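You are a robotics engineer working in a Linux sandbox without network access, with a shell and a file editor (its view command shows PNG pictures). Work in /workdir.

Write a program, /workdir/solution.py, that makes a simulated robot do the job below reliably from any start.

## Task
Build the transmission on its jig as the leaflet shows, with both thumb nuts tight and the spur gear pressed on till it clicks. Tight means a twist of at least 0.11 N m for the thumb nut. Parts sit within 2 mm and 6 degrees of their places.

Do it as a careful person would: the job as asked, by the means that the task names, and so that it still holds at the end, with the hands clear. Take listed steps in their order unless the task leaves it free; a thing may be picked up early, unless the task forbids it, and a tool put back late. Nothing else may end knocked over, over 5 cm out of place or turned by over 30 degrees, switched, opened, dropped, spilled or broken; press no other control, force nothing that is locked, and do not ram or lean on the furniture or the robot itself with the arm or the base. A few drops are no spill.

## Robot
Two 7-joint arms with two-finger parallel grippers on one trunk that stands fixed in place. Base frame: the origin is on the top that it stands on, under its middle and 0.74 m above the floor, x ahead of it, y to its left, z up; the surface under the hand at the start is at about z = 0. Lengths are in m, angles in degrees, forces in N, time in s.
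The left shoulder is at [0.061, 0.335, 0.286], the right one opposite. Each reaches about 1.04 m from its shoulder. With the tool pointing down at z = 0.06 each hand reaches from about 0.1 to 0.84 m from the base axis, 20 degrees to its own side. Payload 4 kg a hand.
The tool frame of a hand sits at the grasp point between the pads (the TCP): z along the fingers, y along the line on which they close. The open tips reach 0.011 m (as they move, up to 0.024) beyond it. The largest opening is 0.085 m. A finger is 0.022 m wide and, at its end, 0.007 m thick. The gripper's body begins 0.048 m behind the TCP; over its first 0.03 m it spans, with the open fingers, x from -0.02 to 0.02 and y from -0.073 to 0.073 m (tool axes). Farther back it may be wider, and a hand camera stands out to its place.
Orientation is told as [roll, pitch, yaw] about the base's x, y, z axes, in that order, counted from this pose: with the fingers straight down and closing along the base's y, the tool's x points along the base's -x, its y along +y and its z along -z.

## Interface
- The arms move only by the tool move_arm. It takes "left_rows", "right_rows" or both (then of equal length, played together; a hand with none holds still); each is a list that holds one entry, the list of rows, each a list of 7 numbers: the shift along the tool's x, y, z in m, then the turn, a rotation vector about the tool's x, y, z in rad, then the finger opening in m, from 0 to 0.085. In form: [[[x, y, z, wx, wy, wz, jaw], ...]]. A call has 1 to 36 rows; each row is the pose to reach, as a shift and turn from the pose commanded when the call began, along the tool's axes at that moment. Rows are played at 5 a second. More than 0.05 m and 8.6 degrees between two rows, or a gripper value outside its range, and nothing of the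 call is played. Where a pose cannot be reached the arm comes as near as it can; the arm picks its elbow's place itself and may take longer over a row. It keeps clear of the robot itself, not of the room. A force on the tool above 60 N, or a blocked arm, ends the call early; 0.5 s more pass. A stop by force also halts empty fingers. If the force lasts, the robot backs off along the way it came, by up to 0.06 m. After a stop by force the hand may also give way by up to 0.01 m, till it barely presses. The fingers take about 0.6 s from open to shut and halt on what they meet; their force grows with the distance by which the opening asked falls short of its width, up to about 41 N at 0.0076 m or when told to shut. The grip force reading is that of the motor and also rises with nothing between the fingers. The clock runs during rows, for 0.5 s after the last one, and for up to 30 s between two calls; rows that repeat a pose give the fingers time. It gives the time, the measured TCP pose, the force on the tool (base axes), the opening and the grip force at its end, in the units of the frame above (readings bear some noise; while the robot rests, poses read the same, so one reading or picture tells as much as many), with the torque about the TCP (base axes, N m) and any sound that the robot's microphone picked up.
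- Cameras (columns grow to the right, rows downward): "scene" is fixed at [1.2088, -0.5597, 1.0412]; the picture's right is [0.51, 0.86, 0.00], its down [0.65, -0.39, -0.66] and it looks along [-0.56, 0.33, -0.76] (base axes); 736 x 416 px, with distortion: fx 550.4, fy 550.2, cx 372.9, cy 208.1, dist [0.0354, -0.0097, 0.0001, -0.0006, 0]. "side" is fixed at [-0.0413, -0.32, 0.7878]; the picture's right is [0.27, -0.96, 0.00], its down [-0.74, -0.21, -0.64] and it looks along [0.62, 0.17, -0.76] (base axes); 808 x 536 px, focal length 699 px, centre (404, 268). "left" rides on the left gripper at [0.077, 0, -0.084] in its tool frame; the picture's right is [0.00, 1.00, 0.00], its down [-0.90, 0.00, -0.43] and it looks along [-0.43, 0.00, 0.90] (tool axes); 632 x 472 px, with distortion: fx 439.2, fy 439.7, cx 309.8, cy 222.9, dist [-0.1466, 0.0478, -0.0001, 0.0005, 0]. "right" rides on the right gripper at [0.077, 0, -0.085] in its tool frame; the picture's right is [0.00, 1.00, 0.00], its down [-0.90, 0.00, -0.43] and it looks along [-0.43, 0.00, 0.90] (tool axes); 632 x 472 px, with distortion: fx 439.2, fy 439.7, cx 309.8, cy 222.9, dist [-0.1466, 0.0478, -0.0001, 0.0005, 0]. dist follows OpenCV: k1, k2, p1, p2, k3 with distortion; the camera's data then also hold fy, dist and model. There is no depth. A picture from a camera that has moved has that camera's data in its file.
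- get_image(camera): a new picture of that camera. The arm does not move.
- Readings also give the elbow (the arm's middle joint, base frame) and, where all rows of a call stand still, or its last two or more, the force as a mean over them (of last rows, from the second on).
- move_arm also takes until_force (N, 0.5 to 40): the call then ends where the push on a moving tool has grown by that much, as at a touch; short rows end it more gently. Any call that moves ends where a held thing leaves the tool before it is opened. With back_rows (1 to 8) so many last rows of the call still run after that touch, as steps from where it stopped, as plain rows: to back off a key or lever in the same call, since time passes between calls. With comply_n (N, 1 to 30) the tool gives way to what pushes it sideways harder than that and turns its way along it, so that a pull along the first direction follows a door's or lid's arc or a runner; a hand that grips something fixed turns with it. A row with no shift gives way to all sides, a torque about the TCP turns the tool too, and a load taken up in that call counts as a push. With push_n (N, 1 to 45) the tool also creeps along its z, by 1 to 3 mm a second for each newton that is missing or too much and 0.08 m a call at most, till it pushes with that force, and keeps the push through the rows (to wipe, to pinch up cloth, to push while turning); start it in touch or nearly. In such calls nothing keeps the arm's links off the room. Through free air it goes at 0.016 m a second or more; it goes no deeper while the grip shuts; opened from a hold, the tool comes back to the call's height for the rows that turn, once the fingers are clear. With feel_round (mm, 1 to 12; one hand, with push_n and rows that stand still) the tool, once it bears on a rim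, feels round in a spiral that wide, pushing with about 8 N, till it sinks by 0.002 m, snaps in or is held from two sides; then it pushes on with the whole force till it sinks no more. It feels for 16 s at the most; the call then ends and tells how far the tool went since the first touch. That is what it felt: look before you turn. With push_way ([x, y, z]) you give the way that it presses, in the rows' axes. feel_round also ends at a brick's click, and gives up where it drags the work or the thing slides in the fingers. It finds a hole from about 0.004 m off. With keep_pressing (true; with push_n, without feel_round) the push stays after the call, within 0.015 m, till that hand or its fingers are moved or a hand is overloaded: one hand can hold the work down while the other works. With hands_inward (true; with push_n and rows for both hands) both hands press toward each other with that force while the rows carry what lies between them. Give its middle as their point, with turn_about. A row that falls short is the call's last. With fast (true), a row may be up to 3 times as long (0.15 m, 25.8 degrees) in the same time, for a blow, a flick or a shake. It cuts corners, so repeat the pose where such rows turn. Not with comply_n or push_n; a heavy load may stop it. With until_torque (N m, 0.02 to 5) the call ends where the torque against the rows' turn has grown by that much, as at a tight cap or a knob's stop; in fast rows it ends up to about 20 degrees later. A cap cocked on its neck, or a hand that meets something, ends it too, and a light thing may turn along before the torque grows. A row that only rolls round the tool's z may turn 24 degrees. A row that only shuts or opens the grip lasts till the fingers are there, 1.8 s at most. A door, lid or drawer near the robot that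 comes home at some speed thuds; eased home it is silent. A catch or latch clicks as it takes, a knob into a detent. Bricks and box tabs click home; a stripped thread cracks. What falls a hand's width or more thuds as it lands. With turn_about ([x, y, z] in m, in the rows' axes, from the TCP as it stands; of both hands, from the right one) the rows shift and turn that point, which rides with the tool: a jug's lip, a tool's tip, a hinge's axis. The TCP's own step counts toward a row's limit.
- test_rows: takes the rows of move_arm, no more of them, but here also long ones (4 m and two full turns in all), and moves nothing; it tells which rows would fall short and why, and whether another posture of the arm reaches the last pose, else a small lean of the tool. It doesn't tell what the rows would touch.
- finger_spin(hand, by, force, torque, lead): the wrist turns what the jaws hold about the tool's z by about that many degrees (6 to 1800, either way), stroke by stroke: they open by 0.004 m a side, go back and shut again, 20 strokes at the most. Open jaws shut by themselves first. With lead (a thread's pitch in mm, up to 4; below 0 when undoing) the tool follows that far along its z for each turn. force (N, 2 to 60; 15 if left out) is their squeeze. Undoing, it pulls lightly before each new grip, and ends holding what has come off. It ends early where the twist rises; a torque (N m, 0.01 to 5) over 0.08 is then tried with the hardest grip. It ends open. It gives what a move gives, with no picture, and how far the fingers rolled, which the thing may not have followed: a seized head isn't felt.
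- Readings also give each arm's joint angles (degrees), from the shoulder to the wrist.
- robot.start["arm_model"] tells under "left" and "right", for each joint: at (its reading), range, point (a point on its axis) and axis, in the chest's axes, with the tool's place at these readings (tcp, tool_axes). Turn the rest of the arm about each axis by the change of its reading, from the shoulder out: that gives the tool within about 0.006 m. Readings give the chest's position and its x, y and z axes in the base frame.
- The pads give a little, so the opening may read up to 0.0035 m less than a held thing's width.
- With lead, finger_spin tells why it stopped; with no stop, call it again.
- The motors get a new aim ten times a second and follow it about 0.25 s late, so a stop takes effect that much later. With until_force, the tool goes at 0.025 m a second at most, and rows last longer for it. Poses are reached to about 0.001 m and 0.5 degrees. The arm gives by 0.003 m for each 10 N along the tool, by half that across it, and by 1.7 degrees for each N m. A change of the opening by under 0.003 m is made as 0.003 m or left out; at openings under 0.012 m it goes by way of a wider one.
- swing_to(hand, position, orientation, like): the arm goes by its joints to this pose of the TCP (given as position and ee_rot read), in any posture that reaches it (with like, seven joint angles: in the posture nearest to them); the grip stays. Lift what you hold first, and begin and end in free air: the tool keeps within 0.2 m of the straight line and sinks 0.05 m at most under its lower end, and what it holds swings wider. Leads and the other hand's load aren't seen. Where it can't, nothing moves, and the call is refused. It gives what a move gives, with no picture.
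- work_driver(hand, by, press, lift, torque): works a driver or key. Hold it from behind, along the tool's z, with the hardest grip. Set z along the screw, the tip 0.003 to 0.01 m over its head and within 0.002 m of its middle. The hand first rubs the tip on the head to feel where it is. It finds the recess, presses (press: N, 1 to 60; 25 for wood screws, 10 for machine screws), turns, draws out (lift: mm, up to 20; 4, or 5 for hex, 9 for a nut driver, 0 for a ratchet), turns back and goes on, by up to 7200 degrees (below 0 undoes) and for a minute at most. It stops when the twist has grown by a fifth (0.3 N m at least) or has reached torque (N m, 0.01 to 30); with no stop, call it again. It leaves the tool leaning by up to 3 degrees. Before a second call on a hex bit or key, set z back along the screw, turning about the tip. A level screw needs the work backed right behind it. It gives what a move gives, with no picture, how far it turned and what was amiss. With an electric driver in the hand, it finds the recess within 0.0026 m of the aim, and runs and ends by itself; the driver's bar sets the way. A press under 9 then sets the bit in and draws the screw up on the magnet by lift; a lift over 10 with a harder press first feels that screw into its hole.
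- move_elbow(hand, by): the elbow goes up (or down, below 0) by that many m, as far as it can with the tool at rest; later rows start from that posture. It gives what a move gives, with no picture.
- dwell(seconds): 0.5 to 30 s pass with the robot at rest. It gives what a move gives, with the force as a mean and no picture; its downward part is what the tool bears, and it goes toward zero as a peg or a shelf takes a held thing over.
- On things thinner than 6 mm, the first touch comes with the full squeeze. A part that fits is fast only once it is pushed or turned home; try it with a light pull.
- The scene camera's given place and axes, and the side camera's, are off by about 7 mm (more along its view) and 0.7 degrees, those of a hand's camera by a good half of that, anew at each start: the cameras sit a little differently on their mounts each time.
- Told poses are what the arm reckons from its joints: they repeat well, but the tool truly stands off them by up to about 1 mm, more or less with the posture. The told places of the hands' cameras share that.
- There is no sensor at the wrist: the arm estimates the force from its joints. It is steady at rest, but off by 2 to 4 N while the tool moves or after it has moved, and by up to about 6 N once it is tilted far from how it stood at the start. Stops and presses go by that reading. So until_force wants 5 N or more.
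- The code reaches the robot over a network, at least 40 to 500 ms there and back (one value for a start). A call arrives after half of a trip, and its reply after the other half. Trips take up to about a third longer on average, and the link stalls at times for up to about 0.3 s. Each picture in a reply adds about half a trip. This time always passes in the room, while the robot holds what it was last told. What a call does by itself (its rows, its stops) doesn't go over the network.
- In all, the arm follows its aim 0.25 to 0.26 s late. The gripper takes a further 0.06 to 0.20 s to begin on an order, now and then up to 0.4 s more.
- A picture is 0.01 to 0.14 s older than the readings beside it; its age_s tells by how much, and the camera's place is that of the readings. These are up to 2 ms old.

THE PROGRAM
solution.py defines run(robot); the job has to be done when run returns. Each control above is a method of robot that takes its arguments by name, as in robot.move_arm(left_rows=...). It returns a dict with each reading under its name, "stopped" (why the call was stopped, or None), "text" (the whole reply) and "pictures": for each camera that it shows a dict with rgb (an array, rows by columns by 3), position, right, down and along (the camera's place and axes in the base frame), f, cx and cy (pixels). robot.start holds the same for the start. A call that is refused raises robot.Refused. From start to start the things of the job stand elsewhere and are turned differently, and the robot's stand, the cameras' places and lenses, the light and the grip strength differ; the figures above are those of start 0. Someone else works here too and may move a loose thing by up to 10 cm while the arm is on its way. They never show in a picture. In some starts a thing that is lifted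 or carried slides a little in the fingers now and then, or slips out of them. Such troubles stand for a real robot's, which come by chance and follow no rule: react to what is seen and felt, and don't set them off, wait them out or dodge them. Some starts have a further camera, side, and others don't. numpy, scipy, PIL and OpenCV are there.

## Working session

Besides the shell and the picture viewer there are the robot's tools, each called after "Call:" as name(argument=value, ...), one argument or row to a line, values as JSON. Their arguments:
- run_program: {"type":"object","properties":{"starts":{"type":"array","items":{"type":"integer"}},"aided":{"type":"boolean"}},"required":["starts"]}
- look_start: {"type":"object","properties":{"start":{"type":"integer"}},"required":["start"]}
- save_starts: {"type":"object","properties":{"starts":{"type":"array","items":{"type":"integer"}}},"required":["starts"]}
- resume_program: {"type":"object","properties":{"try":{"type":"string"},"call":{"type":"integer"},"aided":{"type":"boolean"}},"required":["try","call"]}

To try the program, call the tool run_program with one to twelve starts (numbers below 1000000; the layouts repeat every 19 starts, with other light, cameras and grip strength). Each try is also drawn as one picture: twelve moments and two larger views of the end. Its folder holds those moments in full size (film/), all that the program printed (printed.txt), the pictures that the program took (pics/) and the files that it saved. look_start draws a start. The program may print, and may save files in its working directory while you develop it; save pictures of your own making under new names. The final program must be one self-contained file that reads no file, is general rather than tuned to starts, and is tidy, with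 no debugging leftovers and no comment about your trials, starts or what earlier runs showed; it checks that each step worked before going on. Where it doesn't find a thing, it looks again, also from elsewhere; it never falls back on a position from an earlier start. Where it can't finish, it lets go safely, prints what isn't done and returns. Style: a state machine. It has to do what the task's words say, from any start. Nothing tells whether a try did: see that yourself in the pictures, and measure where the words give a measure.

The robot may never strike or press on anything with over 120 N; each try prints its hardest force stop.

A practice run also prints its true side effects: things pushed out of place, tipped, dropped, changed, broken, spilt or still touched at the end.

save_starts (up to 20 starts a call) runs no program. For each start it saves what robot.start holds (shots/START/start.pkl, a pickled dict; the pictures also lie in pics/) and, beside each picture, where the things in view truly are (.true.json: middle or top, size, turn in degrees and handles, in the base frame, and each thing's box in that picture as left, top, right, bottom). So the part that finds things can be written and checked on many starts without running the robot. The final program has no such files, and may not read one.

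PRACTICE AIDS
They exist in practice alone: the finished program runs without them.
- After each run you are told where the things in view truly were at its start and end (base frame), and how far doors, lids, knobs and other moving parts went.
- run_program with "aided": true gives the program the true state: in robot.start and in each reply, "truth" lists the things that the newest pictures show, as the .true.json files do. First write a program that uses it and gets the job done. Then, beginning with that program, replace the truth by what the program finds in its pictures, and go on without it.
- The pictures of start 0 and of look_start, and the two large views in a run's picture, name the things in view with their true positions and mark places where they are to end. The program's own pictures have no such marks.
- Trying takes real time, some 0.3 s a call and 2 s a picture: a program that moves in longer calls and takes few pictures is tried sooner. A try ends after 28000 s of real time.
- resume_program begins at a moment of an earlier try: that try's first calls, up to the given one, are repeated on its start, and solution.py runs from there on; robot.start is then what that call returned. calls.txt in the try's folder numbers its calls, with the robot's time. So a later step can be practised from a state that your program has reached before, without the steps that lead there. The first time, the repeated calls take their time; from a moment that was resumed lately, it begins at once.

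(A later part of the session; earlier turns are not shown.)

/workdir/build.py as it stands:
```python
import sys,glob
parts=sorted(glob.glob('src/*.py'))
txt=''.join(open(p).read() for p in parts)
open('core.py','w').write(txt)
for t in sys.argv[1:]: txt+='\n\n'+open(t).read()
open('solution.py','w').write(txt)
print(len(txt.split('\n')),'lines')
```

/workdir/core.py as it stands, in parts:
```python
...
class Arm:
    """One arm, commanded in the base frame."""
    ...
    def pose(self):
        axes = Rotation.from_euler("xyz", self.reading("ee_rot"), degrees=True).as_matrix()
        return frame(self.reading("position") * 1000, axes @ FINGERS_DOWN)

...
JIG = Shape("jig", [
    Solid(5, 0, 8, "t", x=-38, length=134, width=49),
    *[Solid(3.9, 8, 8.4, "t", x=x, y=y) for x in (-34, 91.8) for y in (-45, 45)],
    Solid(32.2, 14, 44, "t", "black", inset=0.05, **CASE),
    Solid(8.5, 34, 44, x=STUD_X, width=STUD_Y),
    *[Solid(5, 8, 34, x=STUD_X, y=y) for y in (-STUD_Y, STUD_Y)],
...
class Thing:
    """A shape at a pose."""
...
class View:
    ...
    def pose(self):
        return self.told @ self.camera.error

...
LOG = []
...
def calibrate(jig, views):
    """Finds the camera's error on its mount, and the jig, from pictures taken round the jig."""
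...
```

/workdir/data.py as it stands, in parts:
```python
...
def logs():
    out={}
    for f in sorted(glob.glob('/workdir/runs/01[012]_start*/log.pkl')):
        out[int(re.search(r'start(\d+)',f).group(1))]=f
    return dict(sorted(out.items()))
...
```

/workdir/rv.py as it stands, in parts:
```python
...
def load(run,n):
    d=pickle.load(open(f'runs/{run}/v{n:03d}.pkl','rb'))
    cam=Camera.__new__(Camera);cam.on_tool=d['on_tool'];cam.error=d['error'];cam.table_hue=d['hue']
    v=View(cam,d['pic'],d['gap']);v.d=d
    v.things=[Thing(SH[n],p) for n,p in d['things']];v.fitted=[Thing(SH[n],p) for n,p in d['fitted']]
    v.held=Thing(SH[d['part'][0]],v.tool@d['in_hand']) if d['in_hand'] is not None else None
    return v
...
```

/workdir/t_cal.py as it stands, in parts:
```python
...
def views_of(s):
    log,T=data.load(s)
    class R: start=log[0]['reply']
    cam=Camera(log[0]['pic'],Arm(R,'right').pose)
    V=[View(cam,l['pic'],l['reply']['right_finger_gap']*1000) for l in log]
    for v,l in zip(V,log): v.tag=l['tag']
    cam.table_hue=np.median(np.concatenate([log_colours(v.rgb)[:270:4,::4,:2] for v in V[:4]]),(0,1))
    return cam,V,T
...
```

```bash
cd /workdir && python3 build.py && cat > t_a.py <<'E'
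from t_cal import *
import sys
np.set_printoptions(suppress=True,precision=2,linewidth=170)
def one(s):
    out=[]
    for mode in (0,1):
        cam,V,T=views_of(s);log,_=data.load(s)
        if mode:
            for v,l in zip(V,log):
                class R: start=l['reply']
                v.tool=Arm(R,'right').pose;v.told=v.tool@cam.on_tool
        J=Thing(JIG,pickle.load(open(f'v/scene{s}.pkl','rb'))[0][0][1])
        J=calibrate(J,[V[2]]+V[5:9]);out+=[core.LOG[-1][-1],*J.pose[:2,3]]
    return [s]+out
if __name__=='__main__':
    from multiprocessing import Pool
    cv2.setNumThreads(1)
    with Pool(2) as p:
        R=np.array(p.map(one,list(data.logs())));print(R);print(R.mean(0))
E
python3 t_a.py
```

```text
1339 lines
[[  0.     0.21 513.45 -69.61   0.45 514.01 -68.78]
 [  1.     0.52 515.38 -71.68   0.52 514.18 -71.22]
 [  2.     0.23 512.79 -70.76   0.34 513.66 -70.7 ]
 [  3.     0.26 563.56 -70.22   0.51 564.17 -70.41]
 [  4.     0.49 513.22 -69.46   0.71 513.62 -70.62]
 [  5.     0.54 514.24 -69.46   1.1  514.29 -70.3 ]
 [  6.     0.48 513.79 -68.9    0.65 514.05 -69.31]
 [  7.     0.53 514.41 -71.52   0.46 514.94 -70.83]
 [  8.     0.33 513.64 -70.41   0.66 514.2  -69.57]
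 [  9.     0.45 515.04 -70.21   0.42 513.91 -69.69]
 [ 10.     0.26 514.67 -70.37   0.5  514.42 -69.32]
 [ 11.     0.36 465.65 -70.67   0.62 464.67 -69.64]
 [ 12.     0.49 513.64 -70.38   0.42 514.09 -69.65]
 [ 13.     0.36 514.64 -70.13   0.39 513.89 -69.81]
 [ 14.     0.26 513.52 -69.12   0.34 514.16 -69.83]
 [ 15.     0.61 465.6  -70.44   0.5  464.23 -69.92]
 [ 16.     0.57 513.84 -71.1    0.5  513.54 -69.85]
 [ 17.     0.59 514.8  -70.24   0.53 515.45 -70.34]
 [ 18.     0.33 513.68 -70.47   0.44 514.21 -70.27]]
[  9.     0.41 511.56 -70.27   0.53 511.56 -70.  ]
```

```bash
cd /workdir && ls && wc -l src/*.py && cat src/a_geometry.py src/b_arm.py
```

```text
ba.py
ba9.pkl
build.py
cal.pkl
col.pkl
core.py
data.py
dev
geo.py
lib0.py
mont.py
pics
runs
rv.py
shots
solution.py
src
start0
starts.txt
t1.py
t2.py
t3.py
t_a.py
t_cal.py
t_col.py
t_dbg.py
t_edge.py
t_find.py
t_plan.py
tr.sh
v
   77 src/a_geometry.py
  131 src/b_arm.py
  214 src/c_shapes.py
  206 src/d_vision.py
  169 src/e_scene.py
  133 src/f_plan.py
  408 src/g_job.py
 1338 total
"""Builds the transmission on its jig with the right arm and its hand camera.

Lengths are in mm, angles in degrees; poses are 4 x 4 matrices in the base frame.
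"""
from dataclasses import dataclass
from functools import lru_cache
from itertools import islice, product

import cv2
import numpy as np
from scipy.ndimage import gaussian_filter1d, maximum_filter, minimum_filter
from scipy.optimize import least_squares
from scipy.spatial.transform import Rotation

# ---------------------------------------------------------------- geometry

UP = np.array([0.0, 0.0, 1.0])
FINGERS_DOWN = np.diag([-1.0, 1.0, -1.0])


def unit(v):
    return v / np.maximum(np.linalg.norm(v, axis=-1, keepdims=True), 1e-9)


def turn(vector):
    return Rotation.from_rotvec(vector, degrees=True).as_matrix()


def frame(position=(0, 0, 0), axes=np.eye(3)):
    position = np.asarray(position, float)
    pose = np.zeros(np.broadcast_shapes(position.shape[:-1], axes.shape[:-2]) + (4, 4))
    pose[..., :3, :3], pose[..., :3, 3], pose[..., 3, 3] = axes, position, 1
    return pose


def flat(x=0, y=0, z=0, yaw=0):
    return frame((x, y, z), turn(UP * yaw))


def inverse(pose):
    return np.linalg.inv(pose)


def carry(pose, points):
    """The points (n x 3) of a frame, or of a stack of frames, in its parent frame."""
    return points @ np.swapaxes(pose[..., :3, :3], -1, -2) + pose[..., None, :3, 3]


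def angle_between(a, b):
    return np.degrees(np.arccos(np.clip(np.sum(unit(a) * unit(b), -1), -1, 1)))


def swing(a, b):
    """The shortest rotation vector that takes direction a to direction b."""
    return unit(np.cross(a, b)) * angle_between(a, b)


def heading(v):
    return np.degrees(np.arctan2(v[..., 1], v[..., 0]))


def wrap(angle):
    return (angle + 180) % 360 - 180


def tool_pose(stance):
    """A stance is x, y, z, the lean about x and y, and the yaw of the tool."""
    stance = np.asarray(stance, float)
    lean = turn(stance[..., 3:6] * [1, 1, 0])
    return frame(stance[..., :3], lean @ turn(stance[..., 5:6] * UP) @ FINGERS_DOWN)


def stance_of(pose):
    lean = swing(-UP, pose[:3, 2])
    yaw = heading((turn(-lean) @ pose[:3, :3] @ FINGERS_DOWN)[:, 0])
    return np.r_[pose[:3, 3], lean[:2], yaw]


# ---------------------------------------------------------------- the arm

SHOULDER = np.array([60.0, -335.0, 286.0])
UPPER_ARM, FOREARM, HAND = 421.0, 314.0, 310.0
HOME = np.array([420.0, -200.0, 280.0, 0.0, 0.0, 0.0])
HOME_JOINTS = [-10, 25, -30, 90, 15, 75, 140]
OPEN = 85.0


class Trouble(Exception):
    """A step did not go as planned."""


def overhang(gap):
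    """How far the finger tips reach beyond the TCP at this opening."""
    return np.sqrt(56.0 ** 2 - (gap / 2 - 6.3) ** 2) - 31.7


def posture(poses):
    """Stretch, forearm twist, wrist bend and wrist roll at tool poses, with the elbow up."""
    x, y, z, tcp = (poses[..., :3, k] for k in range(4))
    span = tcp - HAND * z - SHOULDER
    stretch = np.linalg.norm(span, axis=-1, keepdims=True)
    out = span / stretch
    along = (UPPER_ARM ** 2 - FOREARM ** 2 + stretch ** 2) / (2 * stretch)
    rise = np.sqrt(np.maximum(UPPER_ARM ** 2 - along ** 2, 0))
    forearm = unit(span - along * out - rise * unit(UP - out * out[..., 2:]))
    twist = angle_between(np.cross(UP, out), np.cross(forearm, z))
    roll = wrap(np.degrees(np.arctan2(np.sum(forearm * y, -1), np.sum(forearm * x, -1))) - 10)
    return stretch[..., 0], twist, angle_between(forearm, z), roll


def in_reach(poses, spare=0.0):
    """Whether the arm reaches these poses; spare (0 to 1) keeps it off its limits."""
    stretch, twist, bend, roll = posture(poses)
    return ((stretch > 265 + 20 * spare) & (stretch < 722 - 10 * spare) & (twist < 140 - 20 * spare)
            & (bend > 8 + 7 * spare) & (bend < 114 - 6 * spare) & (np.abs(roll) < 172 - 22 * spare))


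def between(stances, step=40.0, lean=7.5):
    """Stances along straight legs through the given ones, close enough to be rows."""
    path = []
    for a, b in zip(stances[:-1], stances[1:]):
        d = b - a
        count = max(np.linalg.norm(d[:3]) / step, np.linalg.norm(d[3:]) / lean)
        path += list(np.linspace(a, b, int(np.ceil(count - 1e-6)) + 1)[1:])
    return np.array(path or stances[-1:])


class Arm:
    """One arm, commanded in the base frame."""

    def __init__(self, robot, side):
        self.robot, self.side = robot, side
        self.reply = robot.start
        self.aim = self.pose
        self.jaw = min(self.gap, OPEN)
        self.heard = ""

    def reading(self, name):
        return np.array(self.reply[f"{self.side}_{name}"], float)

    @property
    def pose(self):
        axes = Rotation.from_euler("xyz", self.reading("ee_rot"), degrees=True).as_matrix()
        return frame(self.reading("position") * 1000, axes @ FINGERS_DOWN)

    @property
    def gap(self):
        return float(self.reading("finger_gap")) * 1000

    @property
    def force(self):
        return self.reading("ft_force")

    @property
    def roll(self):
        return self.reading("joint angles")[6]

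    @property
    def why(self):
        return self.reply["stopped"] or "out of reach"

    def rows(self, poses, jaw):
        steps = inverse(self.aim) @ poses
        turns = Rotation.from_matrix(steps[:, :3, :3]).as_rotvec()
        for k in range(1, len(turns)):
            if np.linalg.norm(turns[k] - turns[k - 1]) > np.pi:
                turns[k] -= 2 * np.pi * unit(turns[k])
        return np.c_[steps[:, :3, 3] / 1000, turns, np.full(len(poses), jaw / 1000)].tolist()

    def can_play(self, poses, then=()):
        """Whether the robot finds the poses, and then some more, in reach."""
        poses = np.array([*poses[np.linspace(0, len(poses) - 1, min(len(poses), 30)).astype(int)], *then])
        return "fall short" not in self.robot.test_rows(**{f"{self.side}_rows": [self.rows(poses, self.jaw)]})["text"]

    def play(self, poses, jaw=None, **options):
        """Moves through the poses; tells whether the last one was reached."""
        self.jaw = self.jaw if jaw is None else float(np.clip(jaw, 0, OPEN))
        for first in range(0, len(poses), 20):
            leg, start = poses[first:first + 20], self.aim
            rows = {f"{self.side}_rows": [self.rows(leg, self.jaw)]}
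            self.reply = self.robot.move_arm(**rows, **options)
            self.aim = leg[-1]
            self.heard += self.reply.get("heard", "")
            if self.reply["stopped"] or "out of reach" in self.reply["text"]:
                self.aim = self.pose
                if "on the row's line" in self.reply["text"]:
                    way = unit(leg[-1][:3, 3] - start[:3, 3])
                    gone = way @ (self.pose[:3, 3] - start[:3, 3])
                    self.aim = frame(start[:3, 3] + gone * way, start[:3, :3])
                return False
        return True

    def move(self, goal, jaw=None, step=40.0, **options):
        """Moves straight to a pose, turning the short way."""
        start, end = stance_of(self.aim), stance_of(goal)
        end[5] = start[5] + wrap(end[5] - start[5])
        return self.play(tool_pose(between([start, end], step)), jaw, **options)

    def shift(self, by, **options):
        return self.move(frame(by) @ self.aim, **options)

    def set_jaw(self, jaw):
        self.play(self.aim[None], jaw)

    def call(self, control, **arguments):
        self.reply = getattr(self.robot, control)(hand=self.side, **arguments)
        self.aim = self.pose
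```

```bash
cd /workdir && cat src/c_shapes.py src/d_vision.py
```

```text
# ---------------------------------------------------------------- shapes


@dataclass
class Solid:
    """An upright prism: a disc, drawn out by length along x and by width to either side.

    edges names those that show in pictures: t the top rim, b the bottom rim, s the sides.
    """
    r: float
    z0: float
    z1: float
    edges: str = ""
    paint: str = ""
    x: float = 0.0
    y: float = 0.0
    length: float = 0.0
    width: float = 0.0
    taper: float = 0.0
    hole: bool = False
    inset: float = 0.25

    def distance(self, p):
        along, across = p[..., 0] - self.x, np.maximum(np.abs(p[..., 1] - self.y) - self.width, 0)
        slope = self.taper / self.length if self.taper else 0.0
        s = np.clip(along - across * slope / np.sqrt(1 - slope ** 2), 0, self.length)
        side = np.hypot(along - s, across) - self.r + s * slope
        end = np.maximum(self.z0 - p[..., 2], p[..., 2] - self.z1) - 0.5 * self.hole
        return np.where((side > 0) & (end > 0), np.hypot(side, end), np.maximum(side, end))

    def rim(self, z, inset=0.0, spacing=2.0):
        """Points and tangents round the outline at height z."""
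        angle = np.radians(np.arange(0.5, 361))
        out = np.c_[np.cos(angle), np.sin(angle)]
        far = self.length * out[:, :1] > self.taper
        outline = (out * (self.r - self.taper * far - inset) + [self.x, self.y]
                   + np.c_[far * self.length, np.sign(out[:, 1]) * self.width])
        run = np.r_[0, np.cumsum(np.linalg.norm(np.diff(outline, axis=0), axis=1))]
        at = np.linspace(0, run[-1], max(14, int(run[-1] / spacing)), endpoint=False)
        here, ahead = (np.c_[np.interp(s, run, outline[:, 0]), np.interp(s, run, outline[:, 1]), 0 * s + z]
                       for s in (at, at + 0.05))
        return here, unit(ahead - here)


class Shape:
    """A rigid thing as a list of solids and holes, with its edges and painted spots."""

    def __init__(self, name, solids, spacing=2.0):
        self.name, self.solids = name, solids
        rims, spots = [], []
        for s in solids:
            for letter, z, up in (("t", s.z1, 1), ("b", s.z0, -1)):
                if letter in s.edges:
                    points, tangents = s.rim(z, spacing=spacing)
                    beside = points + np.cross(tangents, UP) - up * UP
                    keep = s.hole | (self.distance(beside) > 0) | (s.z1 - s.z0 < 1)
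                    rims.append((points[keep], tangents[keep]))
            if s.paint:
                for z, inset in ((s.z0, s.inset), (s.z1, s.inset), ((s.z0 + s.z1) / 2, 0)):
                    points = s.rim(z, inset * s.r, 3 * spacing)[0]
                    spots += [(p, s.paint) for p in points[np.abs(self.distance(points)) < 0.3]]
        if rims:
            self.points, self.tangents = map(np.concatenate, zip(*rims))
            self.spots, self.paints = map(np.array, zip(*spots))
        self.hull = np.concatenate([s.rim(z, spacing=5.0)[0] for s in solids if not s.hole for z in (s.z0, s.z1)])
        self.centre = (self.hull.min(0) + self.hull.max(0)) / 2
        self.radius = np.linalg.norm(self.hull - self.centre, axis=1).max()

    def distance(self, p):
        d = np.full(p.shape[:-1], np.inf)
        for s in self.solids:
            d = np.maximum(d, -s.distance(p)) if s.hole else np.minimum(d, s.distance(p))
        return d

    def edges(self, eye):
        """The rims, and the sides of the round solids as they show from the eye."""
        points, tangents = [self.points], [self.tangents]
        for s in self.solids:
            if "s" in s.edges:
                toward = eye - [s.x, s.y, eye[2]]
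                half = np.degrees(np.arccos(min(1, s.r / max(np.linalg.norm(toward), 1e-6))))
                heights = np.arange(s.z0 + 1.5, s.z1 - 1, 1.5)[:, None]
                steep = np.linalg.norm(toward) < 0.2 * abs(eye[2] - s.z1)
                for side in () if steep else (-half, half):
                    points.append([s.x, s.y, 0] + s.r * turn(UP * side) @ unit(toward) + heights * UP)
                    tangents.append(np.ones_like(heights) * UP)
        return np.concatenate(points), np.concatenate(tangents)

    def hides(self, points, eye):
        """Which of the points this shape hides from the eye; both in its own frame."""
        rays = unit(eye - points)
        nearest = np.sum((self.centre - points) * rays, -1)
        passing = np.linalg.norm(points + nearest[:, None] * rays - self.centre, axis=1) < self.radius
        steps = np.maximum(nearest[passing, None] - self.radius, 1) + np.arange(0, 2 * self.radius, 2.5)
        hidden = np.zeros(len(points), bool)
        trail = points[passing, None] + steps[..., None] * rays[passing, None]
        hidden[passing] = (self.distance(trail) < -0.2).any(axis=1)
        return hidden


IDLER_X, TOP_X, STUD_X, STUD_Y = 40.8, 65.6, 30.0, 38.0
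CASE = dict(length=TOP_X, taper=14.4)

JIG = Shape("jig", [
    Solid(5, 0, 8, "t", x=-38, length=134, width=49),
    *[Solid(3.9, 8, 8.4, "t", x=x, y=y) for x in (-34, 91.8) for y in (-45, 45)],
    Solid(32.2, 14, 44, "t", "black", inset=0.05, **CASE),
    Solid(8.5, 34, 44, x=STUD_X, width=STUD_Y),
    *[Solid(5, 8, 34, x=STUD_X, y=y) for y in (-STUD_Y, STUD_Y)],
    *[Solid(2.5, 44, 69, "s", x=STUD_X, y=y) for y in (-STUD_Y, STUD_Y)],
    Solid(28.9, 34, 44, hole=True, **CASE),
    Solid(14.6, 29, 34, "t", hole=True),
    Solid(8.1, 14, 29, "t", hole=True),
    *[Solid(4.3, 26, 34, "t", x=x, hole=True) for x in (IDLER_X, TOP_X)],
], spacing=3.0)
BLOCK = Shape("gear block", [Solid(2, 0, 22, "t", "wood", x=-83, length=166, width=30, inset=3)], spacing=5.0)
LEAFLET = Shape("leaflet", [Solid(5, -120, 3, x=-210, length=420, y=120, width=180)])

BEARING = Shape("bearing", [
    Solid(13.9, 0, 8, "tb"),
    Solid(11.7, 7.9, 8, "t", "navy", inset=0.15),
    Solid(8.2, 7.9, 8, "t"),
    Solid(6, 0, 8, "t", hole=True),
], spacing=1.5)
DIFFERENTIAL = Shape("differential gear", [
    Solid(25.8, 17, 29.5, "tb", "cream"),
    Solid(16.3, 29.5, 31, "", "cream"),
    Solid(5.6, 1.5, 17, "s"),
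    Solid(5.6, 31, 56.5, "s", "black"),
    Solid(4.2, 0, 58, "tb"),
])
IDLER = Shape("idler gear", [
    Solid(14.5, 13, 24.5, "tb", "brass"),
    Solid(6.6, 24.5, 27, "t"),
    Solid(4, 1.2, 13, "s"),
    Solid(4, 27, 38.8, "s"),
    Solid(2.8, 0, 40, "tb"),
], spacing=1.5)
TOP_SHAFT = Shape("top shaft", [
    Solid(10.4, 14, 26, "tbs", "steel"),
    Solid(4, 1.2, 14, "s"),
    Solid(5, 26, 46.7, "ts"),
    Solid(3.45, 46.7, 57.8, "s"),
    Solid(2.3, 0, 59, "tb"),
], spacing=1.5)
COVER = Shape("cover", [
    Solid(32.2, 0, 14, "t", "red", **CASE),
    Solid(8.5, 0, 14, "", "red", x=STUD_X, width=STUD_Y),
    Solid(17.5, 14, 18.6, "t"),
    Solid(14.2, 14, 18.6, "t", hole=True),
    Solid(7.05, 0, 14, "t", hole=True),
    Solid(4.57, 0, 14, "t", x=IDLER_X, hole=True),
    Solid(5.63, 0, 14, "t", x=TOP_X, hole=True),
    *[Solid(3.05, 0, 14, "t", x=STUD_X, y=y, hole=True) for y in (-STUD_Y, STUD_Y)],
])
NUT = Shape("thumb nut", [
    Solid(9.2, 3, 13, "tbs", "blue"),
    Solid(6, 0, 3),
    Solid(2.9, 0, 13, "t", hole=True),
], spacing=1.5)
SPUR = Shape("spur gear", [
    Solid(26.7, 0, 5, "t", "white", inset=0.15),
    Solid(9, 5, 15, "t", "white"),
    Solid(3.5, 0, 15, "t", hole=True),
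])


def box_points(x, y, z, spacing):
    """Points on the faces of a box given by three ranges; the first eight are its corners."""
    corners = np.stack(np.meshgrid(x, y, z), -1).reshape(-1, 3)
    ticks = [np.linspace(*r, int(np.ceil(abs(r[1] - r[0]) / spacing)) + 1) for r in (x, y, z)]
    grid = np.stack(np.meshgrid(*ticks), -1).reshape(-1, 3)
    return np.r_[corners, grid[np.isin(grid, corners).any(1) & ~np.isin(grid, corners).all(1)]]


def finger_boxes(gap):
    """The pads and links of both fingers, in the tool frame."""
    tip, inner = overhang(gap), gap / 2
    pieces = [((-11, 11), (inner, inner + 7.5), (tip - 38, tip), 4),
              ((-13, 13), (inner + 7, inner + 15), (tip - 42, tip - 15), 7),
              ((-19, 19), (inner * 0.6, inner + 31), (-78, tip - 42), 13)]
    return [box_points(x, side * np.array(y), z, spacing) for x, y, z, spacing in pieces for side in (-1, 1)]


@lru_cache(64)
def hand_points(gap):
    body = box_points((-38, 38), (-48, 48), (-150, -70), 20)
    camera = box_points((40, 105), (-28, 28), (-125, -72), 14)
    wrist = box_points((-45, 45), (-45, 45), (-340, -150), 32)
    return np.concatenate(finger_boxes(gap) + [body, camera, wrist])


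@dataclass(eq=False)
class Thing:
    """A shape at a pose."""
    shape: Shape
    pose: np.ndarray

    @property
    def centre(self):
        return carry(self.pose, self.shape.centre[None])[0]

    @property
    def tilt(self):
        return angle_between(self.pose[:3, 2], UP)

    def distance(self, points):
        return self.shape.distance(carry(inverse(self.pose), points))

    def hides(self, points, eye):
        local = carry(inverse(self.pose), np.r_[points, [eye]])
        return self.shape.hides(local[:-1], local[-1])


# ---------------------------------------------------------------- pictures

# Lowest and highest log red and log blue (over green) and log brightness, against the table's.
PAINTS = {
    "table": ((-0.05, -0.05, -1.0), (0.05, 0.05, 1.0)),
    "steel": ((0.05, -0.33, -1.3), (0.25, -0.03, 2.0)),
    "white": ((0.07, -0.18, -0.2), (0.2, -0.02, 2.0)),
    "paper": ((0.07, -0.25, -0.5), (0.25, -0.02, 2.0)),
    "black": ((0.02, -0.42, -4.0), (0.3, -0.01, -0.7)),
    "cream": ((0.08, -0.4, -0.5), (0.21, -0.19, 2.0)),
    "brass": ((0.03, -2.0, -2.0), (0.34, -0.42, 2.0)),
    "wood": ((0.25, -0.52, -1.0), (0.46, -0.24, 1.0)),
    "red": ((0.5, -0.4, -3.0), (3.0, 0.15, 1.0)),
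    "blue": ((-5.0, 0.02, -3.0), (-0.38, 0.8, 1.0)),
    "navy": ((-0.38, 0.06, -1.5), (0.12, 0.6, 1.0)),
}


def log_colours(rgb):
    r, g, b = np.moveaxis(np.log(cv2.GaussianBlur(rgb, (0, 0), 0.8) + 6), -1, 0)
    return np.stack([r - g, b - g, (r + g + b) / 3], -1)


def sample(image, uv):
    rows = uv.astype(np.float32).reshape(len(uv), -1, 2)
    values = cv2.remap(image, rows[..., 0], rows[..., 1], cv2.INTER_LINEAR, borderMode=cv2.BORDER_CONSTANT)
    return values.reshape(uv.shape[:-1] + image.shape[2:])


def nudge(x):
    return frame(x[:3], turn(x[3:6]))


class Camera:
    """The hand camera: where it sits on the tool, how far off that it truly is, the table's hue."""

    def __init__(self, picture, tool):
        self.on_tool = inverse(tool) @ self.told(picture)
        self.error = np.eye(4)
        self.table_hue = None

    @staticmethod
    def told(picture):
        axes = np.array([picture["right"], picture["down"], picture["along"]], float).T
        return frame(np.array(picture["position"]) * 1000, Rotation.from_matrix(axes).as_matrix())


class View:
    """One picture of the hand camera."""

    def __init__(self, camera, picture, gap):
        self.camera, self.gap = camera, gap
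        self.rgb = picture["rgb"].astype(np.float32)
        self.told = camera.told(picture)
        self.tool = self.told @ inverse(camera.on_tool)
        self.focal = np.array([picture["f"], picture.get("fy", picture["f"])])
        self.middle = np.array([picture["cx"], picture["cy"]])
        self.lens = np.array(picture.get("dist", np.zeros(5)), float)
        self.maps = {}

    @property
    def pose(self):
        return self.told @ self.camera.error

    @property
    def eye(self):
        return self.pose[:3, 3]

    def pixels(self, q):
        """Where points given in the camera's frame show."""
        x, y = (np.clip(q[..., k] / np.maximum(q[..., 2], 1), -1.3, 1.3) for k in (0, 1))
        k1, k2, p1, p2, k3 = self.lens
        r = x * x + y * y
        gain = 1 + r * (k1 + r * (k2 + r * k3))
        bent = np.stack([x * gain + 2 * p1 * x * y + p2 * (r + 2 * x * x),
                         y * gain + 2 * p2 * x * y + p1 * (r + 2 * y * y)], -1)
        return bent * self.focal + self.middle

    def project(self, points):
        return self.pixels(carry(inverse(self.pose), points))

    def without(self, mask, bodies):
        """The mask with 0 where the bodies, each a set of points, show."""
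        mask = mask.copy()
        for points in bodies:
            cv2.fillConvexPoly(mask, cv2.convexHull(self.project(points).astype(np.int32)), 0)
        return cv2.erode(mask, np.ones((5, 5)))

    def clear(self):
        """1 where the picture shows the room, 0 on the fingers and the border."""
        key = self.camera.error.tobytes()
        if key not in self.maps:
            mask = np.zeros(self.rgb.shape[:2], np.float32)
            mask[4:-4, 4:-4] = 1
            self.maps[key] = self.without(mask, [carry(self.tool, box) for box in finger_boxes(self.gap)])
        return self.maps[key]

    def shows(self, points, things=()):
        seen = sample(self.clear(), self.project(points)) > 0.9
        for thing in things:
            if seen.any():
                seen[seen] = ~thing.hides(points[seen], self.eye)
        return seen

    def colours(self):
        if "colours" not in self.maps:
            colours = log_colours(self.rgb) - np.r_[self.camera.table_hue, 0].astype(np.float32)
            table = np.linalg.norm(colours[..., :2], axis=-1) < 0.06
            colours[..., 2] -= np.median(colours[..., 2][table if table.any() else ~table])
            self.maps["colours"] = colours
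        return self.maps["colours"]

    def paint(self, name):
        """1 where the picture has a paint, 0 elsewhere."""
        if name not in self.maps:
            self.maps[name] = cv2.inRange(self.colours(), *PAINTS[name]).astype(np.float32) / 255
        return self.maps[name]

    def grain(self, blur):
        """The direction of the edges at each pixel, as cosine and sine of twice its angle."""
        if blur not in self.maps:
            soft = cv2.GaussianBlur(np.sqrt(self.rgb), (0, 0), blur)
            gx, gy = (cv2.Sobel(soft, cv2.CV_32F, k, 1 - k) * (blur / 8) for k in (1, 0))
            xx, yy, xy = (gx * gx).sum(-1), (gy * gy).sum(-1), (gx * gy).sum(-1)
            lines = np.stack([xx - yy, 2 * xy], -1) / (xx + yy + 0.3 ** 2)[..., None]
            self.maps[blur] = lines * self.clear()[..., None]
        return self.maps[blur]

    def edges(self, thing, others):
        """The visible edge points of a thing, in its own frame, and their normals in the picture."""
        points, tangents = thing.shape.edges(carry(inverse(thing.pose), self.eye[None])[0])
        seen = self.shows(carry(thing.pose, points), [thing, *others])
        points, tangents = points[seen], tangents[seen]
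        way = unit(self.project(carry(thing.pose, points + 0.05 * tangents)) - self.project(carry(thing.pose, points)))
        return points, way[:, ::-1] * [1, -1]

    def scale(self, point):
        """Pixels for each mm at a point."""
        return self.focal[0] / np.linalg.norm(point - self.eye)

    def nearest_edges(self, uv, normals, reach, breadth):
        """For each pixel, the offset along its normal to the likeliest edge, and that edge's contrast."""
        steps = np.arange(-np.ceil(reach) - 3, np.ceil(reach) + 3.1, 0.5)
        across = uv[:, None] + steps[:, None] * normals[:, None]
        along = (normals[:, ::-1] * [1, -1])[:, None]
        profile = np.mean([sample(self.rgb, across + k * breadth * along) for k in np.linspace(-1, 1, 5)], 0)
        slope = 2 * np.linalg.norm(gaussian_filter1d(profile, 1.6, axis=1, order=1), axis=2)
        peak = (slope == maximum_filter(slope, (1, 3))) & (np.abs(steps) <= reach)
        appeal = peak * np.sqrt(slope) * np.exp(-(steps / reach) ** 2)
        best = np.clip(appeal.argmax(1), 1, len(steps) - 2)
        before, at, after = (slope[np.arange(len(uv)), best + k] for k in (-1, 0, 1))
        offset = steps[best] + 0.25 * (before - after) / np.minimum(before - 2 * at + after, -1e-6)
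        return np.where(peak.any(1), offset, reach), at * peak.any(1)


def align(thing, views, spread, others=(), axes=np.eye(3), reaches=(4, 3, 2.5, 2, 2)):
    """Fits a thing's edges to the pictures; gives the moved thing and the share of its edges that match.

    spread tells how far it may shift along, and turn about, the given axes.
    """
    pivot, spread, x = frame(thing.centre, axes), np.array(spread, float), np.zeros(6)
    local = inverse(pivot) @ thing.pose
    for reach in reaches:
        now = Thing(thing.shape, pivot @ nudge(x) @ local)
        trials = np.array([pivot @ nudge(x + 0.01 * step) @ local for step in np.eye(6)])
        normal, pull, matches = np.diag(spread ** -2), -x / spread ** 2, []
        for view in views:
            points, normals = view.edges(now, others)
            if len(points) < 8:
                continue
            uv, scale = view.project(carry(now.pose, points)), view.scale(now.centre)
            offset, contrast = view.nearest_edges(uv, normals, reach, max(1.0, 1.1 * scale))
            slopes = np.sum((view.project(carry(trials, points)) - uv) * normals, -1) / 0.01
            weight = np.clip(contrast / 8 - 0.15, 0, 1) / (1 + (3 * offset / reach) ** 2)
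            weight /= max(1, weight.sum() / 25)
            normal += (slopes * weight) @ slopes.T
            pull += (slopes * weight) @ offset
            matches.append((np.abs(offset) < 0.7 + 0.3 * scale) & (contrast > 2.5))
        x += np.linalg.solve(normal, pull)
    return Thing(thing.shape, pivot @ nudge(x) @ local), np.concatenate(matches).mean() if matches else 0.0


def likeness(thing, shifts, views, others=()):
    """How well the pictures show the thing's edges and its paints, at each of some shifts."""
    edges, paints = [], []
    for view in views:
        points, normals = view.edges(thing, others)
        if len(points) < 8:
            continue
        slide = view.project(thing.centre + shifts) - view.project(thing.centre[None])
        uv = view.project(carry(thing.pose, points)) + slide[:, None]
        twice = np.c_[normals[:, 0] ** 2 - normals[:, 1] ** 2, 2 * normals[:, 0] * normals[:, 1]]
        blur = 1.0 if view.scale(thing.centre) < 1.8 else 1.8
        edges.append(np.sum(sample(view.grain(blur), uv) * twice, -1))
        spots = carry(thing.pose, thing.shape.spots)
        seen = view.shows(spots, [thing, *others])
        for name in set(thing.shape.paints[seen]):
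            uv = view.project(spots[seen & (thing.shape.paints == name)]) + slide[:, None]
            paints.append(sample(view.paint(name), uv))
    if not paints:
        return np.zeros(len(shifts)), np.zeros(len(shifts))
    return np.hstack(edges).mean(1), np.hstack(paints).mean(1)


LOG = []
```

```bash
cd /workdir && cat src/e_scene.py src/f_plan.py
```

```text
# ---------------------------------------------------------------- finding things

CELL = 4.0
GRID = np.stack(np.meshgrid(np.arange(110, 1010, CELL), np.arange(-364, 260, CELL), [0.0]), -1)[:, :, 0]
LEAFLET_SLOPE = 63.0
SURE = 0.55
WIDE_REACHES = (12, 9, 7, 5, 4, 3, 2.5, 2)

# The tilts in which a thing comes to rest, and the yaws in which it looks different.
TILTS = {BEARING: (0, 90), DIFFERENTIAL: (0, 41, 128), IDLER: (0, 49, 127), TOP_SHAFT: (0, 96),
         COVER: (0,), NUT: (0, 90), SPUR: (0,), BLOCK: (0,), JIG: (0,)}
YAWS = {JIG: range(0, 360, 10), COVER: range(0, 360, 10), BLOCK: range(0, 180, 6)}


def square(half, step, axes=np.eye(3)[:2]):
    ticks = np.arange(-half, half + 0.01, step)
    return np.stack(np.meshgrid(ticks, ticks), -1).reshape(-1, 2) @ axes


def resting(shape, axes, spot):
    """The thing turned by axes, with its middle over a spot and its lowest point at the spot's height."""
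    middle = axes @ shape.centre
    return Thing(shape, frame(spot - [middle[0], middle[1], (shape.hull @ axes[2]).min()], axes))


def from_above(views, paint, heights, known=()):
    """For each cell of the grid, the share of the pictures that show a paint at its height."""
    points = GRID + np.asarray(heights)[..., None] * UP
    found, seen = np.zeros((2,) + GRID.shape[:2])
    for view in views:
        uv = view.project(points)
        hulls = [carry(thing.pose, thing.shape.hull) for thing in known]
        weight = sample(view.without(view.clear(), [hull[hull[:, 2] > -2] for hull in hulls]), uv)
        found, seen = found + weight * sample(view.paint(paint), uv), seen + weight
    return found / np.maximum(seen, 0.5)


def calibrate(jig, views):
    """Finds the camera's error on its mount, and the jig, from pictures taken round the jig."""
    camera, sights = views[0].camera, []
    for view in views:
        starts = []
        for nearer, yaw in product((-8, 0, 8), (-6, -3, 0, 3, 6)):
            start = Thing(JIG, frame(nearer * unit(view.eye - jig.centre)) @ jig.pose @ flat(yaw=yaw))
            shifts = square(18, 1.5)
            scores = likeness(start, shifts, [view])[0]
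            starts.append((scores.max(), Thing(JIG, frame(shifts[scores.argmax()]) @ start.pose)))
        tries = [align(start, [view], [8, 8, 8, 0.7, 0.7, 2], reaches=(6, 5, 4, 3, 2.5, 2, 2))
                 for _, start in sorted(starts, key=lambda s: -s[0])[:3]]
        seen, match = max(tries, key=lambda t: t[1])
        if match > 0.65:
            sights.append((view.told, carry(inverse(view.pose) @ seen.pose, JIG.points[::10])))
    if len(sights) < 3:
        raise Trouble("the jig shows in too few pictures")

    def misfit(x):
        points = carry(flat(x[6], x[7], 0, x[8]), JIG.points[::10])
        apart = np.ravel([carry(told @ nudge(x), seen) - points for told, seen in sights])
        return np.r_[apart / np.sqrt(len(points)) / 0.3, x[:6] / [3, 3, 6, 0.4, 0.4, 0.4]]

    x = least_squares(misfit, np.r_[np.zeros(6), jig.pose[:2, 3], heading(jig.pose[:3, 0])]).x
    camera.error = nudge(x)
    LOG.append(('calibrated', x, len(sights), np.sqrt((misfit(x)[:-6] ** 2).sum() / len(sights)) * 0.3))
    return Thing(JIG, flat(x[6], x[7], 0, x[8]))


def find_leaflet(views):
    """The leaflet, from the line along which its paper meets the table."""
    paper = from_above(views, "paper", 2.0).astype(np.float32)
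    paper[GRID[..., 1] < 0] = 0
    best = (0.3, None)
    for yaw in np.arange(-40, 40.1, 1.0):
        turned = carry(flat(560, 120, 0, yaw), GRID - [560, -50, 0])
        strip = cv2.blur(sample(paper, (turned - GRID[0, 0])[..., :2] / CELL), (int(420 / CELL), 2),
                         borderType=cv2.BORDER_CONSTANT)
        step = strip[2:] - strip[:-2]
        row, column = np.unravel_index(step.argmax(), step.shape)
        if step[row, column] > best[0]:
            foot = (turned[row, column] + turned[row + 1, column]) / 2
            best = step[row, column], flat(*foot, yaw) @ frame(axes=turn([LEAFLET_SLOPE, 0, 0]))
    return None if best[1] is None else Thing(LEAFLET, best[1])


class Scene:
    """What is known to stand on the table."""

    def __init__(self):
        self.things = []

    def near(self, point, reach, but=()):
        return [t for t in self.things if t not in but and np.linalg.norm(t.centre - point) < reach + t.shape.radius]

    def floor(self, points):
        """The height of what lies under points."""
        height = np.zeros(points.shape[:-1])
        for thing in self.things:
            if thing.shape in (JIG, BLOCK, COVER) and thing.tilt < 5:
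                for level in sorted({s.z0 if s.hole else s.z1 for s in thing.shape.solids}):
                    z = thing.pose[2, 3] + level
                    under = thing.distance(points * [1, 1, 0] + (z - 0.7) * UP) < 0
                    height = np.where(under, np.maximum(height, z), height)
        return height

    def seeds(self, shape, views, known):
        """The spots that most look like the shape's paint, leaving out what shows the known things."""
        paint = shape.paints[0]
        lift = shape.spots[shape.paints == paint, 2].mean()
        found = from_above(views, paint, self.floor(GRID) + lift, known)
        size = 0.45 * shape.radius / CELL
        found = cv2.GaussianBlur(found, (0, 0), size) - 0.6 * cv2.GaussianBlur(found, (0, 0), 3 * size)
        seeds = []
        while len(seeds) < (2 if shape in YAWS else 8) and found.max() > 0.02:
            seeds.append(GRID[np.unravel_index(found.argmax(), found.shape)])
            found[np.abs(GRID - seeds[-1]).max(-1) < max(17, shape.radius / 2)] = 0
        return seeds

    def settle(self, thing, views, but=()):
        """Fits a resting thing to the pictures; gives it and how sure that is, from 0 to 1."""
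        others = self.near(thing.centre, 80, but)
        large = thing.shape in YAWS
        spread = [6, 6, 0.2, 0.15, 0.15, 6 if large else 0.01] if thing.tilt < 3 else [6, 6, 1, 6, 6, 8]
        thing, match = align(thing, views, spread, others, reaches=WIDE_REACHES if large else (5, 4, 3, 2.5, 2, 2))
        edges, paints = likeness(thing, np.zeros((1, 3)), views, others)
        return thing, match * min(1, paints[0] / 0.5) * min(1, max(edges[0], 0) / 0.15)

    def guesses(self, shape, tilt, seed, views):
        """The likeliest pose round a seed for each level and yaw, with its score."""
        shifts = square(max(12, shape.radius // 4), 1.5 if shape.radius < 40 else 3)
        others = self.near(seed, 80)
        levels = self.floor(seed + shifts)
        for level in np.unique(levels):
            if np.mean(levels == level) > 0.08:
                for yaw in range(0, 360, 15) if tilt else YAWS.get(shape, [0]):
                    thing = resting(shape, turn(UP * yaw) @ turn([0, tilt, 0]), seed + level * UP)
                    edges, paints = likeness(thing, shifts, views, others)
                    scores = (2 * edges + paints) - (levels != level)
                    yield scores.max(), Thing(shape, frame(shifts[scores.argmax()]) @ thing.pose)

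    def find_at(self, shape, views, seeds):
        """The best match for the shape round the seeds that is no known thing, and how sure it is."""
        best = None, 0.0
        for tilt in TILTS[shape]:
            guesses = []
            for seed in seeds[:3] if tilt else seeds:
                showing = [v for v in views if v.shows(np.array([seed + shape.centre[2] * UP]))[0]]
                showing.sort(key=lambda v: -v.scale(seed))
                guesses += [(*g, showing[:5]) for g in self.guesses(shape, tilt, seed, showing[:2 if tilt else 4])]
            for _, guess, showing in sorted(guesses, key=lambda g: -g[0])[:4]:
                thing, sure = self.settle(guess, showing)
                sure *= 1 - tilt / 800
                overlap = min([t.distance(carry(thing.pose, shape.hull)).min() for t in self.things], default=0)
                twin = any(t.shape is shape and np.linalg.norm(t.centre - thing.centre) < 8 for t in self.things)
                if overlap > -3 and not twin and sure > best[1]:
                    best = thing, sure
            if best[1] > 0.75:
                break
        return best

    def find(self, shape, views):
        """Looks for the shape on the bare table, then beside the known things, then on them."""
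        spots = GRID[::5, ::5].reshape(-1, 3)
        best = None, 0.0
        for seeds in (self.seeds(shape, views, self.things),
                      self.seeds(shape, views, [t for t in self.things if t.shape is LEAFLET]),
                      [] if shape in YAWS else list(spots[self.floor(spots) > 0])):
            if best[1] < SURE:
                best = max(best, self.find_at(shape, views, seeds), key=lambda found: found[1])
        return best


# ---------------------------------------------------------------- planning

CAMERA_AHEAD = np.diag([1.0, -1.0, -1.0])
STAND_OFF = 60.0
LEANS = (0, -10, 10, -20, 20, -28, 28, -35, 35, -41, 41, -47, 47, -53, 53)
POST = Shape("post", [Solid(65, 0, 450)])
ROBOT_POSTS = [Thing(POST, flat(x, y)) for x, y in ((0, 0), (60, -335), (60, 335))]


@dataclass
class Pinch:
    """Where the pads can pinch a shape; fits tells whether it can go into its seat from there."""
    width: float
    tip_heights: tuple
    spins: tuple = tuple(range(0, 360, 15))
    x: float = 0.0
    y: float = 0.0
    fits: bool = True


PINCHES = {
    BEARING: [Pinch(27.5, (3.2, 4.4))],
    DIFFERENTIAL: [Pinch(11.1, (36, 40, 45, 49))],
    IDLER: [Pinch(8.0, (29.3, 31.5, 34))],
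    TOP_SHAFT: [Pinch(9.9, (31, 35, 39, 41.5))],
    COVER: [Pinch(64.9, (2.5, 5, 8), (0, -10, 10)),
            Pinch(64.9, (2.5, 5, 8), (180, 170, 190), fits=False),
            *[Pinch(17.0, (2.5, 5, 8), (90, 270), STUD_X, y, False) for y in (-37, 37)]],
    NUT: [Pinch(18.6, (4, 6, 8.5))],
    SPUR: [Pinch(17.7, (7, 9, 11))],
}


@dataclass
class Grasp:
    tool: np.ndarray
    width: float
    jaw: float
    fits: bool
    cost: float

    @property
    def stand_off(self):
        return self.tool @ frame((0, 0, -STAND_OFF))


def clearance(points, things, most=25.0):
    """How near the points come to the things."""
    points = points.reshape(-1, 3)
    for thing in things:
        near = points[np.sum((points - thing.centre) ** 2, -1) < (thing.shape.radius + most) ** 2]
        most = min(most, thing.distance(near).min(initial=most))
    return most


def swept(points, way, step=5.0):
    """The points at steps along a straight way."""
    return points + np.linspace(0, 1, int(np.linalg.norm(way) / step) + 2)[:, None, None] * way


def turned_by(a, b):
    """The angle between the axes of poses."""
    return np.degrees(np.arccos(np.clip((np.sum(a[..., :3, :3] * b[..., :3, :3], (-1, -2)) - 1) / 2, -1, 1)))


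def crowding(room):
    return 1.5 * max(0, 7 - room) ** 2


def grasp_options(part, tool):
    """The grasps of a part that are in reach, with what they cost before looking at what is in the way."""
    for pinch in PINCHES[part.shape]:
        spin, lean, tip, offset = np.array(list(product(pinch.spins, LEANS, pinch.tip_heights, (0, -7, 7)))).T
        zero = np.zeros_like(tip)
        axes = turn(np.c_[zero, zero, spin]) @ turn(np.c_[zero, lean, zero]) @ CAMERA_AHEAD
        tools = (part.pose @ frame(np.c_[zero + pinch.x, zero + pinch.y, tip], axes)
                 @ frame(np.c_[offset, zero, zero - overhang(pinch.width)]))
        backed = tools @ frame((0, 0, -STAND_OFF))
        fits = pinch.fits & (lean == 0)
        costs = (45 * ~fits + np.abs(lean) / 3 + 1.5 * (tip - tip.min()) + np.abs(offset)
                 + 15 * ~(in_reach(tools, 1) & in_reach(backed, 1)) + 12 * np.abs(tools[:, 2, 1])
                 + 10 * (1 + tools[:, 2, 2]) + turned_by(tools, tool) / 25 + 4 * (part.shape is COVER) * (spin % 90 > 0))
        for k in np.flatnonzero(in_reach(tools) & in_reach(backed) & (tools[:, 2, 2] < -0.5)):
            for spare, extra in ((16, 0), (8, 5)):
                yield Grasp(tools[k], pinch.width, min(OPEN, pinch.width + spare), fits[k], costs[k] + extra)


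def best_grasp(part, others, tool, barred):
    """The cheapest grasp at which the hand touches nothing else, or None."""
    best = None
    for grasp in sorted(grasp_options(part, tool), key=lambda g: g.cost):
        if best and best.cost <= grasp.cost:
            break
        shut = carry(grasp.tool, hand_points(grasp.width + 2.6))
        if shut[:, 2].min() < 1.2 or clearance(shut, [part]) < 1.1 or any(turned_by(grasp.tool, b) < 14 for b in barred):
            continue
        coming = swept(carry(grasp.tool, hand_points(grasp.jaw)), -STAND_OFF * grasp.tool[:3, 2], 8)
        room = min(clearance(shut, others, 7), clearance(coming, others, 7))
        grasp.cost += crowding(room)
        if room > 1 and coming[..., 2].min() > 1.2 and clearance(coming, [part], 2) > 1.1:
            best = min(best or grasp, grasp, key=lambda g: g.cost)
    return best


def way_out(part, others):
    """The step aside that lets a part rise freely, and the room that it then has."""
    def room(step):
        return clearance(swept(carry(part.pose, part.shape.hull) + step + 4 * UP, 60 * UP, 3), others, 4)

    steps = [np.zeros(3)] + [size * turn(UP * yaw)[:, 0] for size in (4, 8) for yaw in range(0, 360, 30)]
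    step = max(steps, key=lambda s: room(s) - 0.05 * np.linalg.norm(s))
    return step, room(step)


def routes(arm, goal, body, things):
    """Ways to a tool pose, as rows, along which the body (points in the tool frame) touches nothing."""
    start, end = stance_of(arm.aim), stance_of(goal)
    ends = carry(np.array([arm.aim, goal]), body)
    room = min(clearance(ends, things), ends[..., 2].min()) - 1.5
    end[5] = start[5] + wrap(end[5] - start[5])
    for height, by_home, extra_turn in product((0, 130, 220), (False, True), (0, -360, 360)):
        last = end + [0, 0, 0, 0, 0, extra_turn]
        high = [np.r_[s[:2], max(s[2], height), s[3:]] for s in (start, last)]
        middle = [np.r_[HOME[:5], (start[5] + last[5]) / 2]] if by_home else []
        stances = [start, high[0], *middle, high[1], last]
        poses = tool_pose(between(stances, 12, 4))
        roll = np.unwrap(np.r_[arm.roll, posture(poses)[3]], period=360)
        if abs(roll[-1]) < 180 and in_reach(poses[3:], -0.5).all():
            points = carry(poses, body)
            if min(clearance(points, things), points[..., 2].min()) > room:
                yield tool_pose(between(stances))
```

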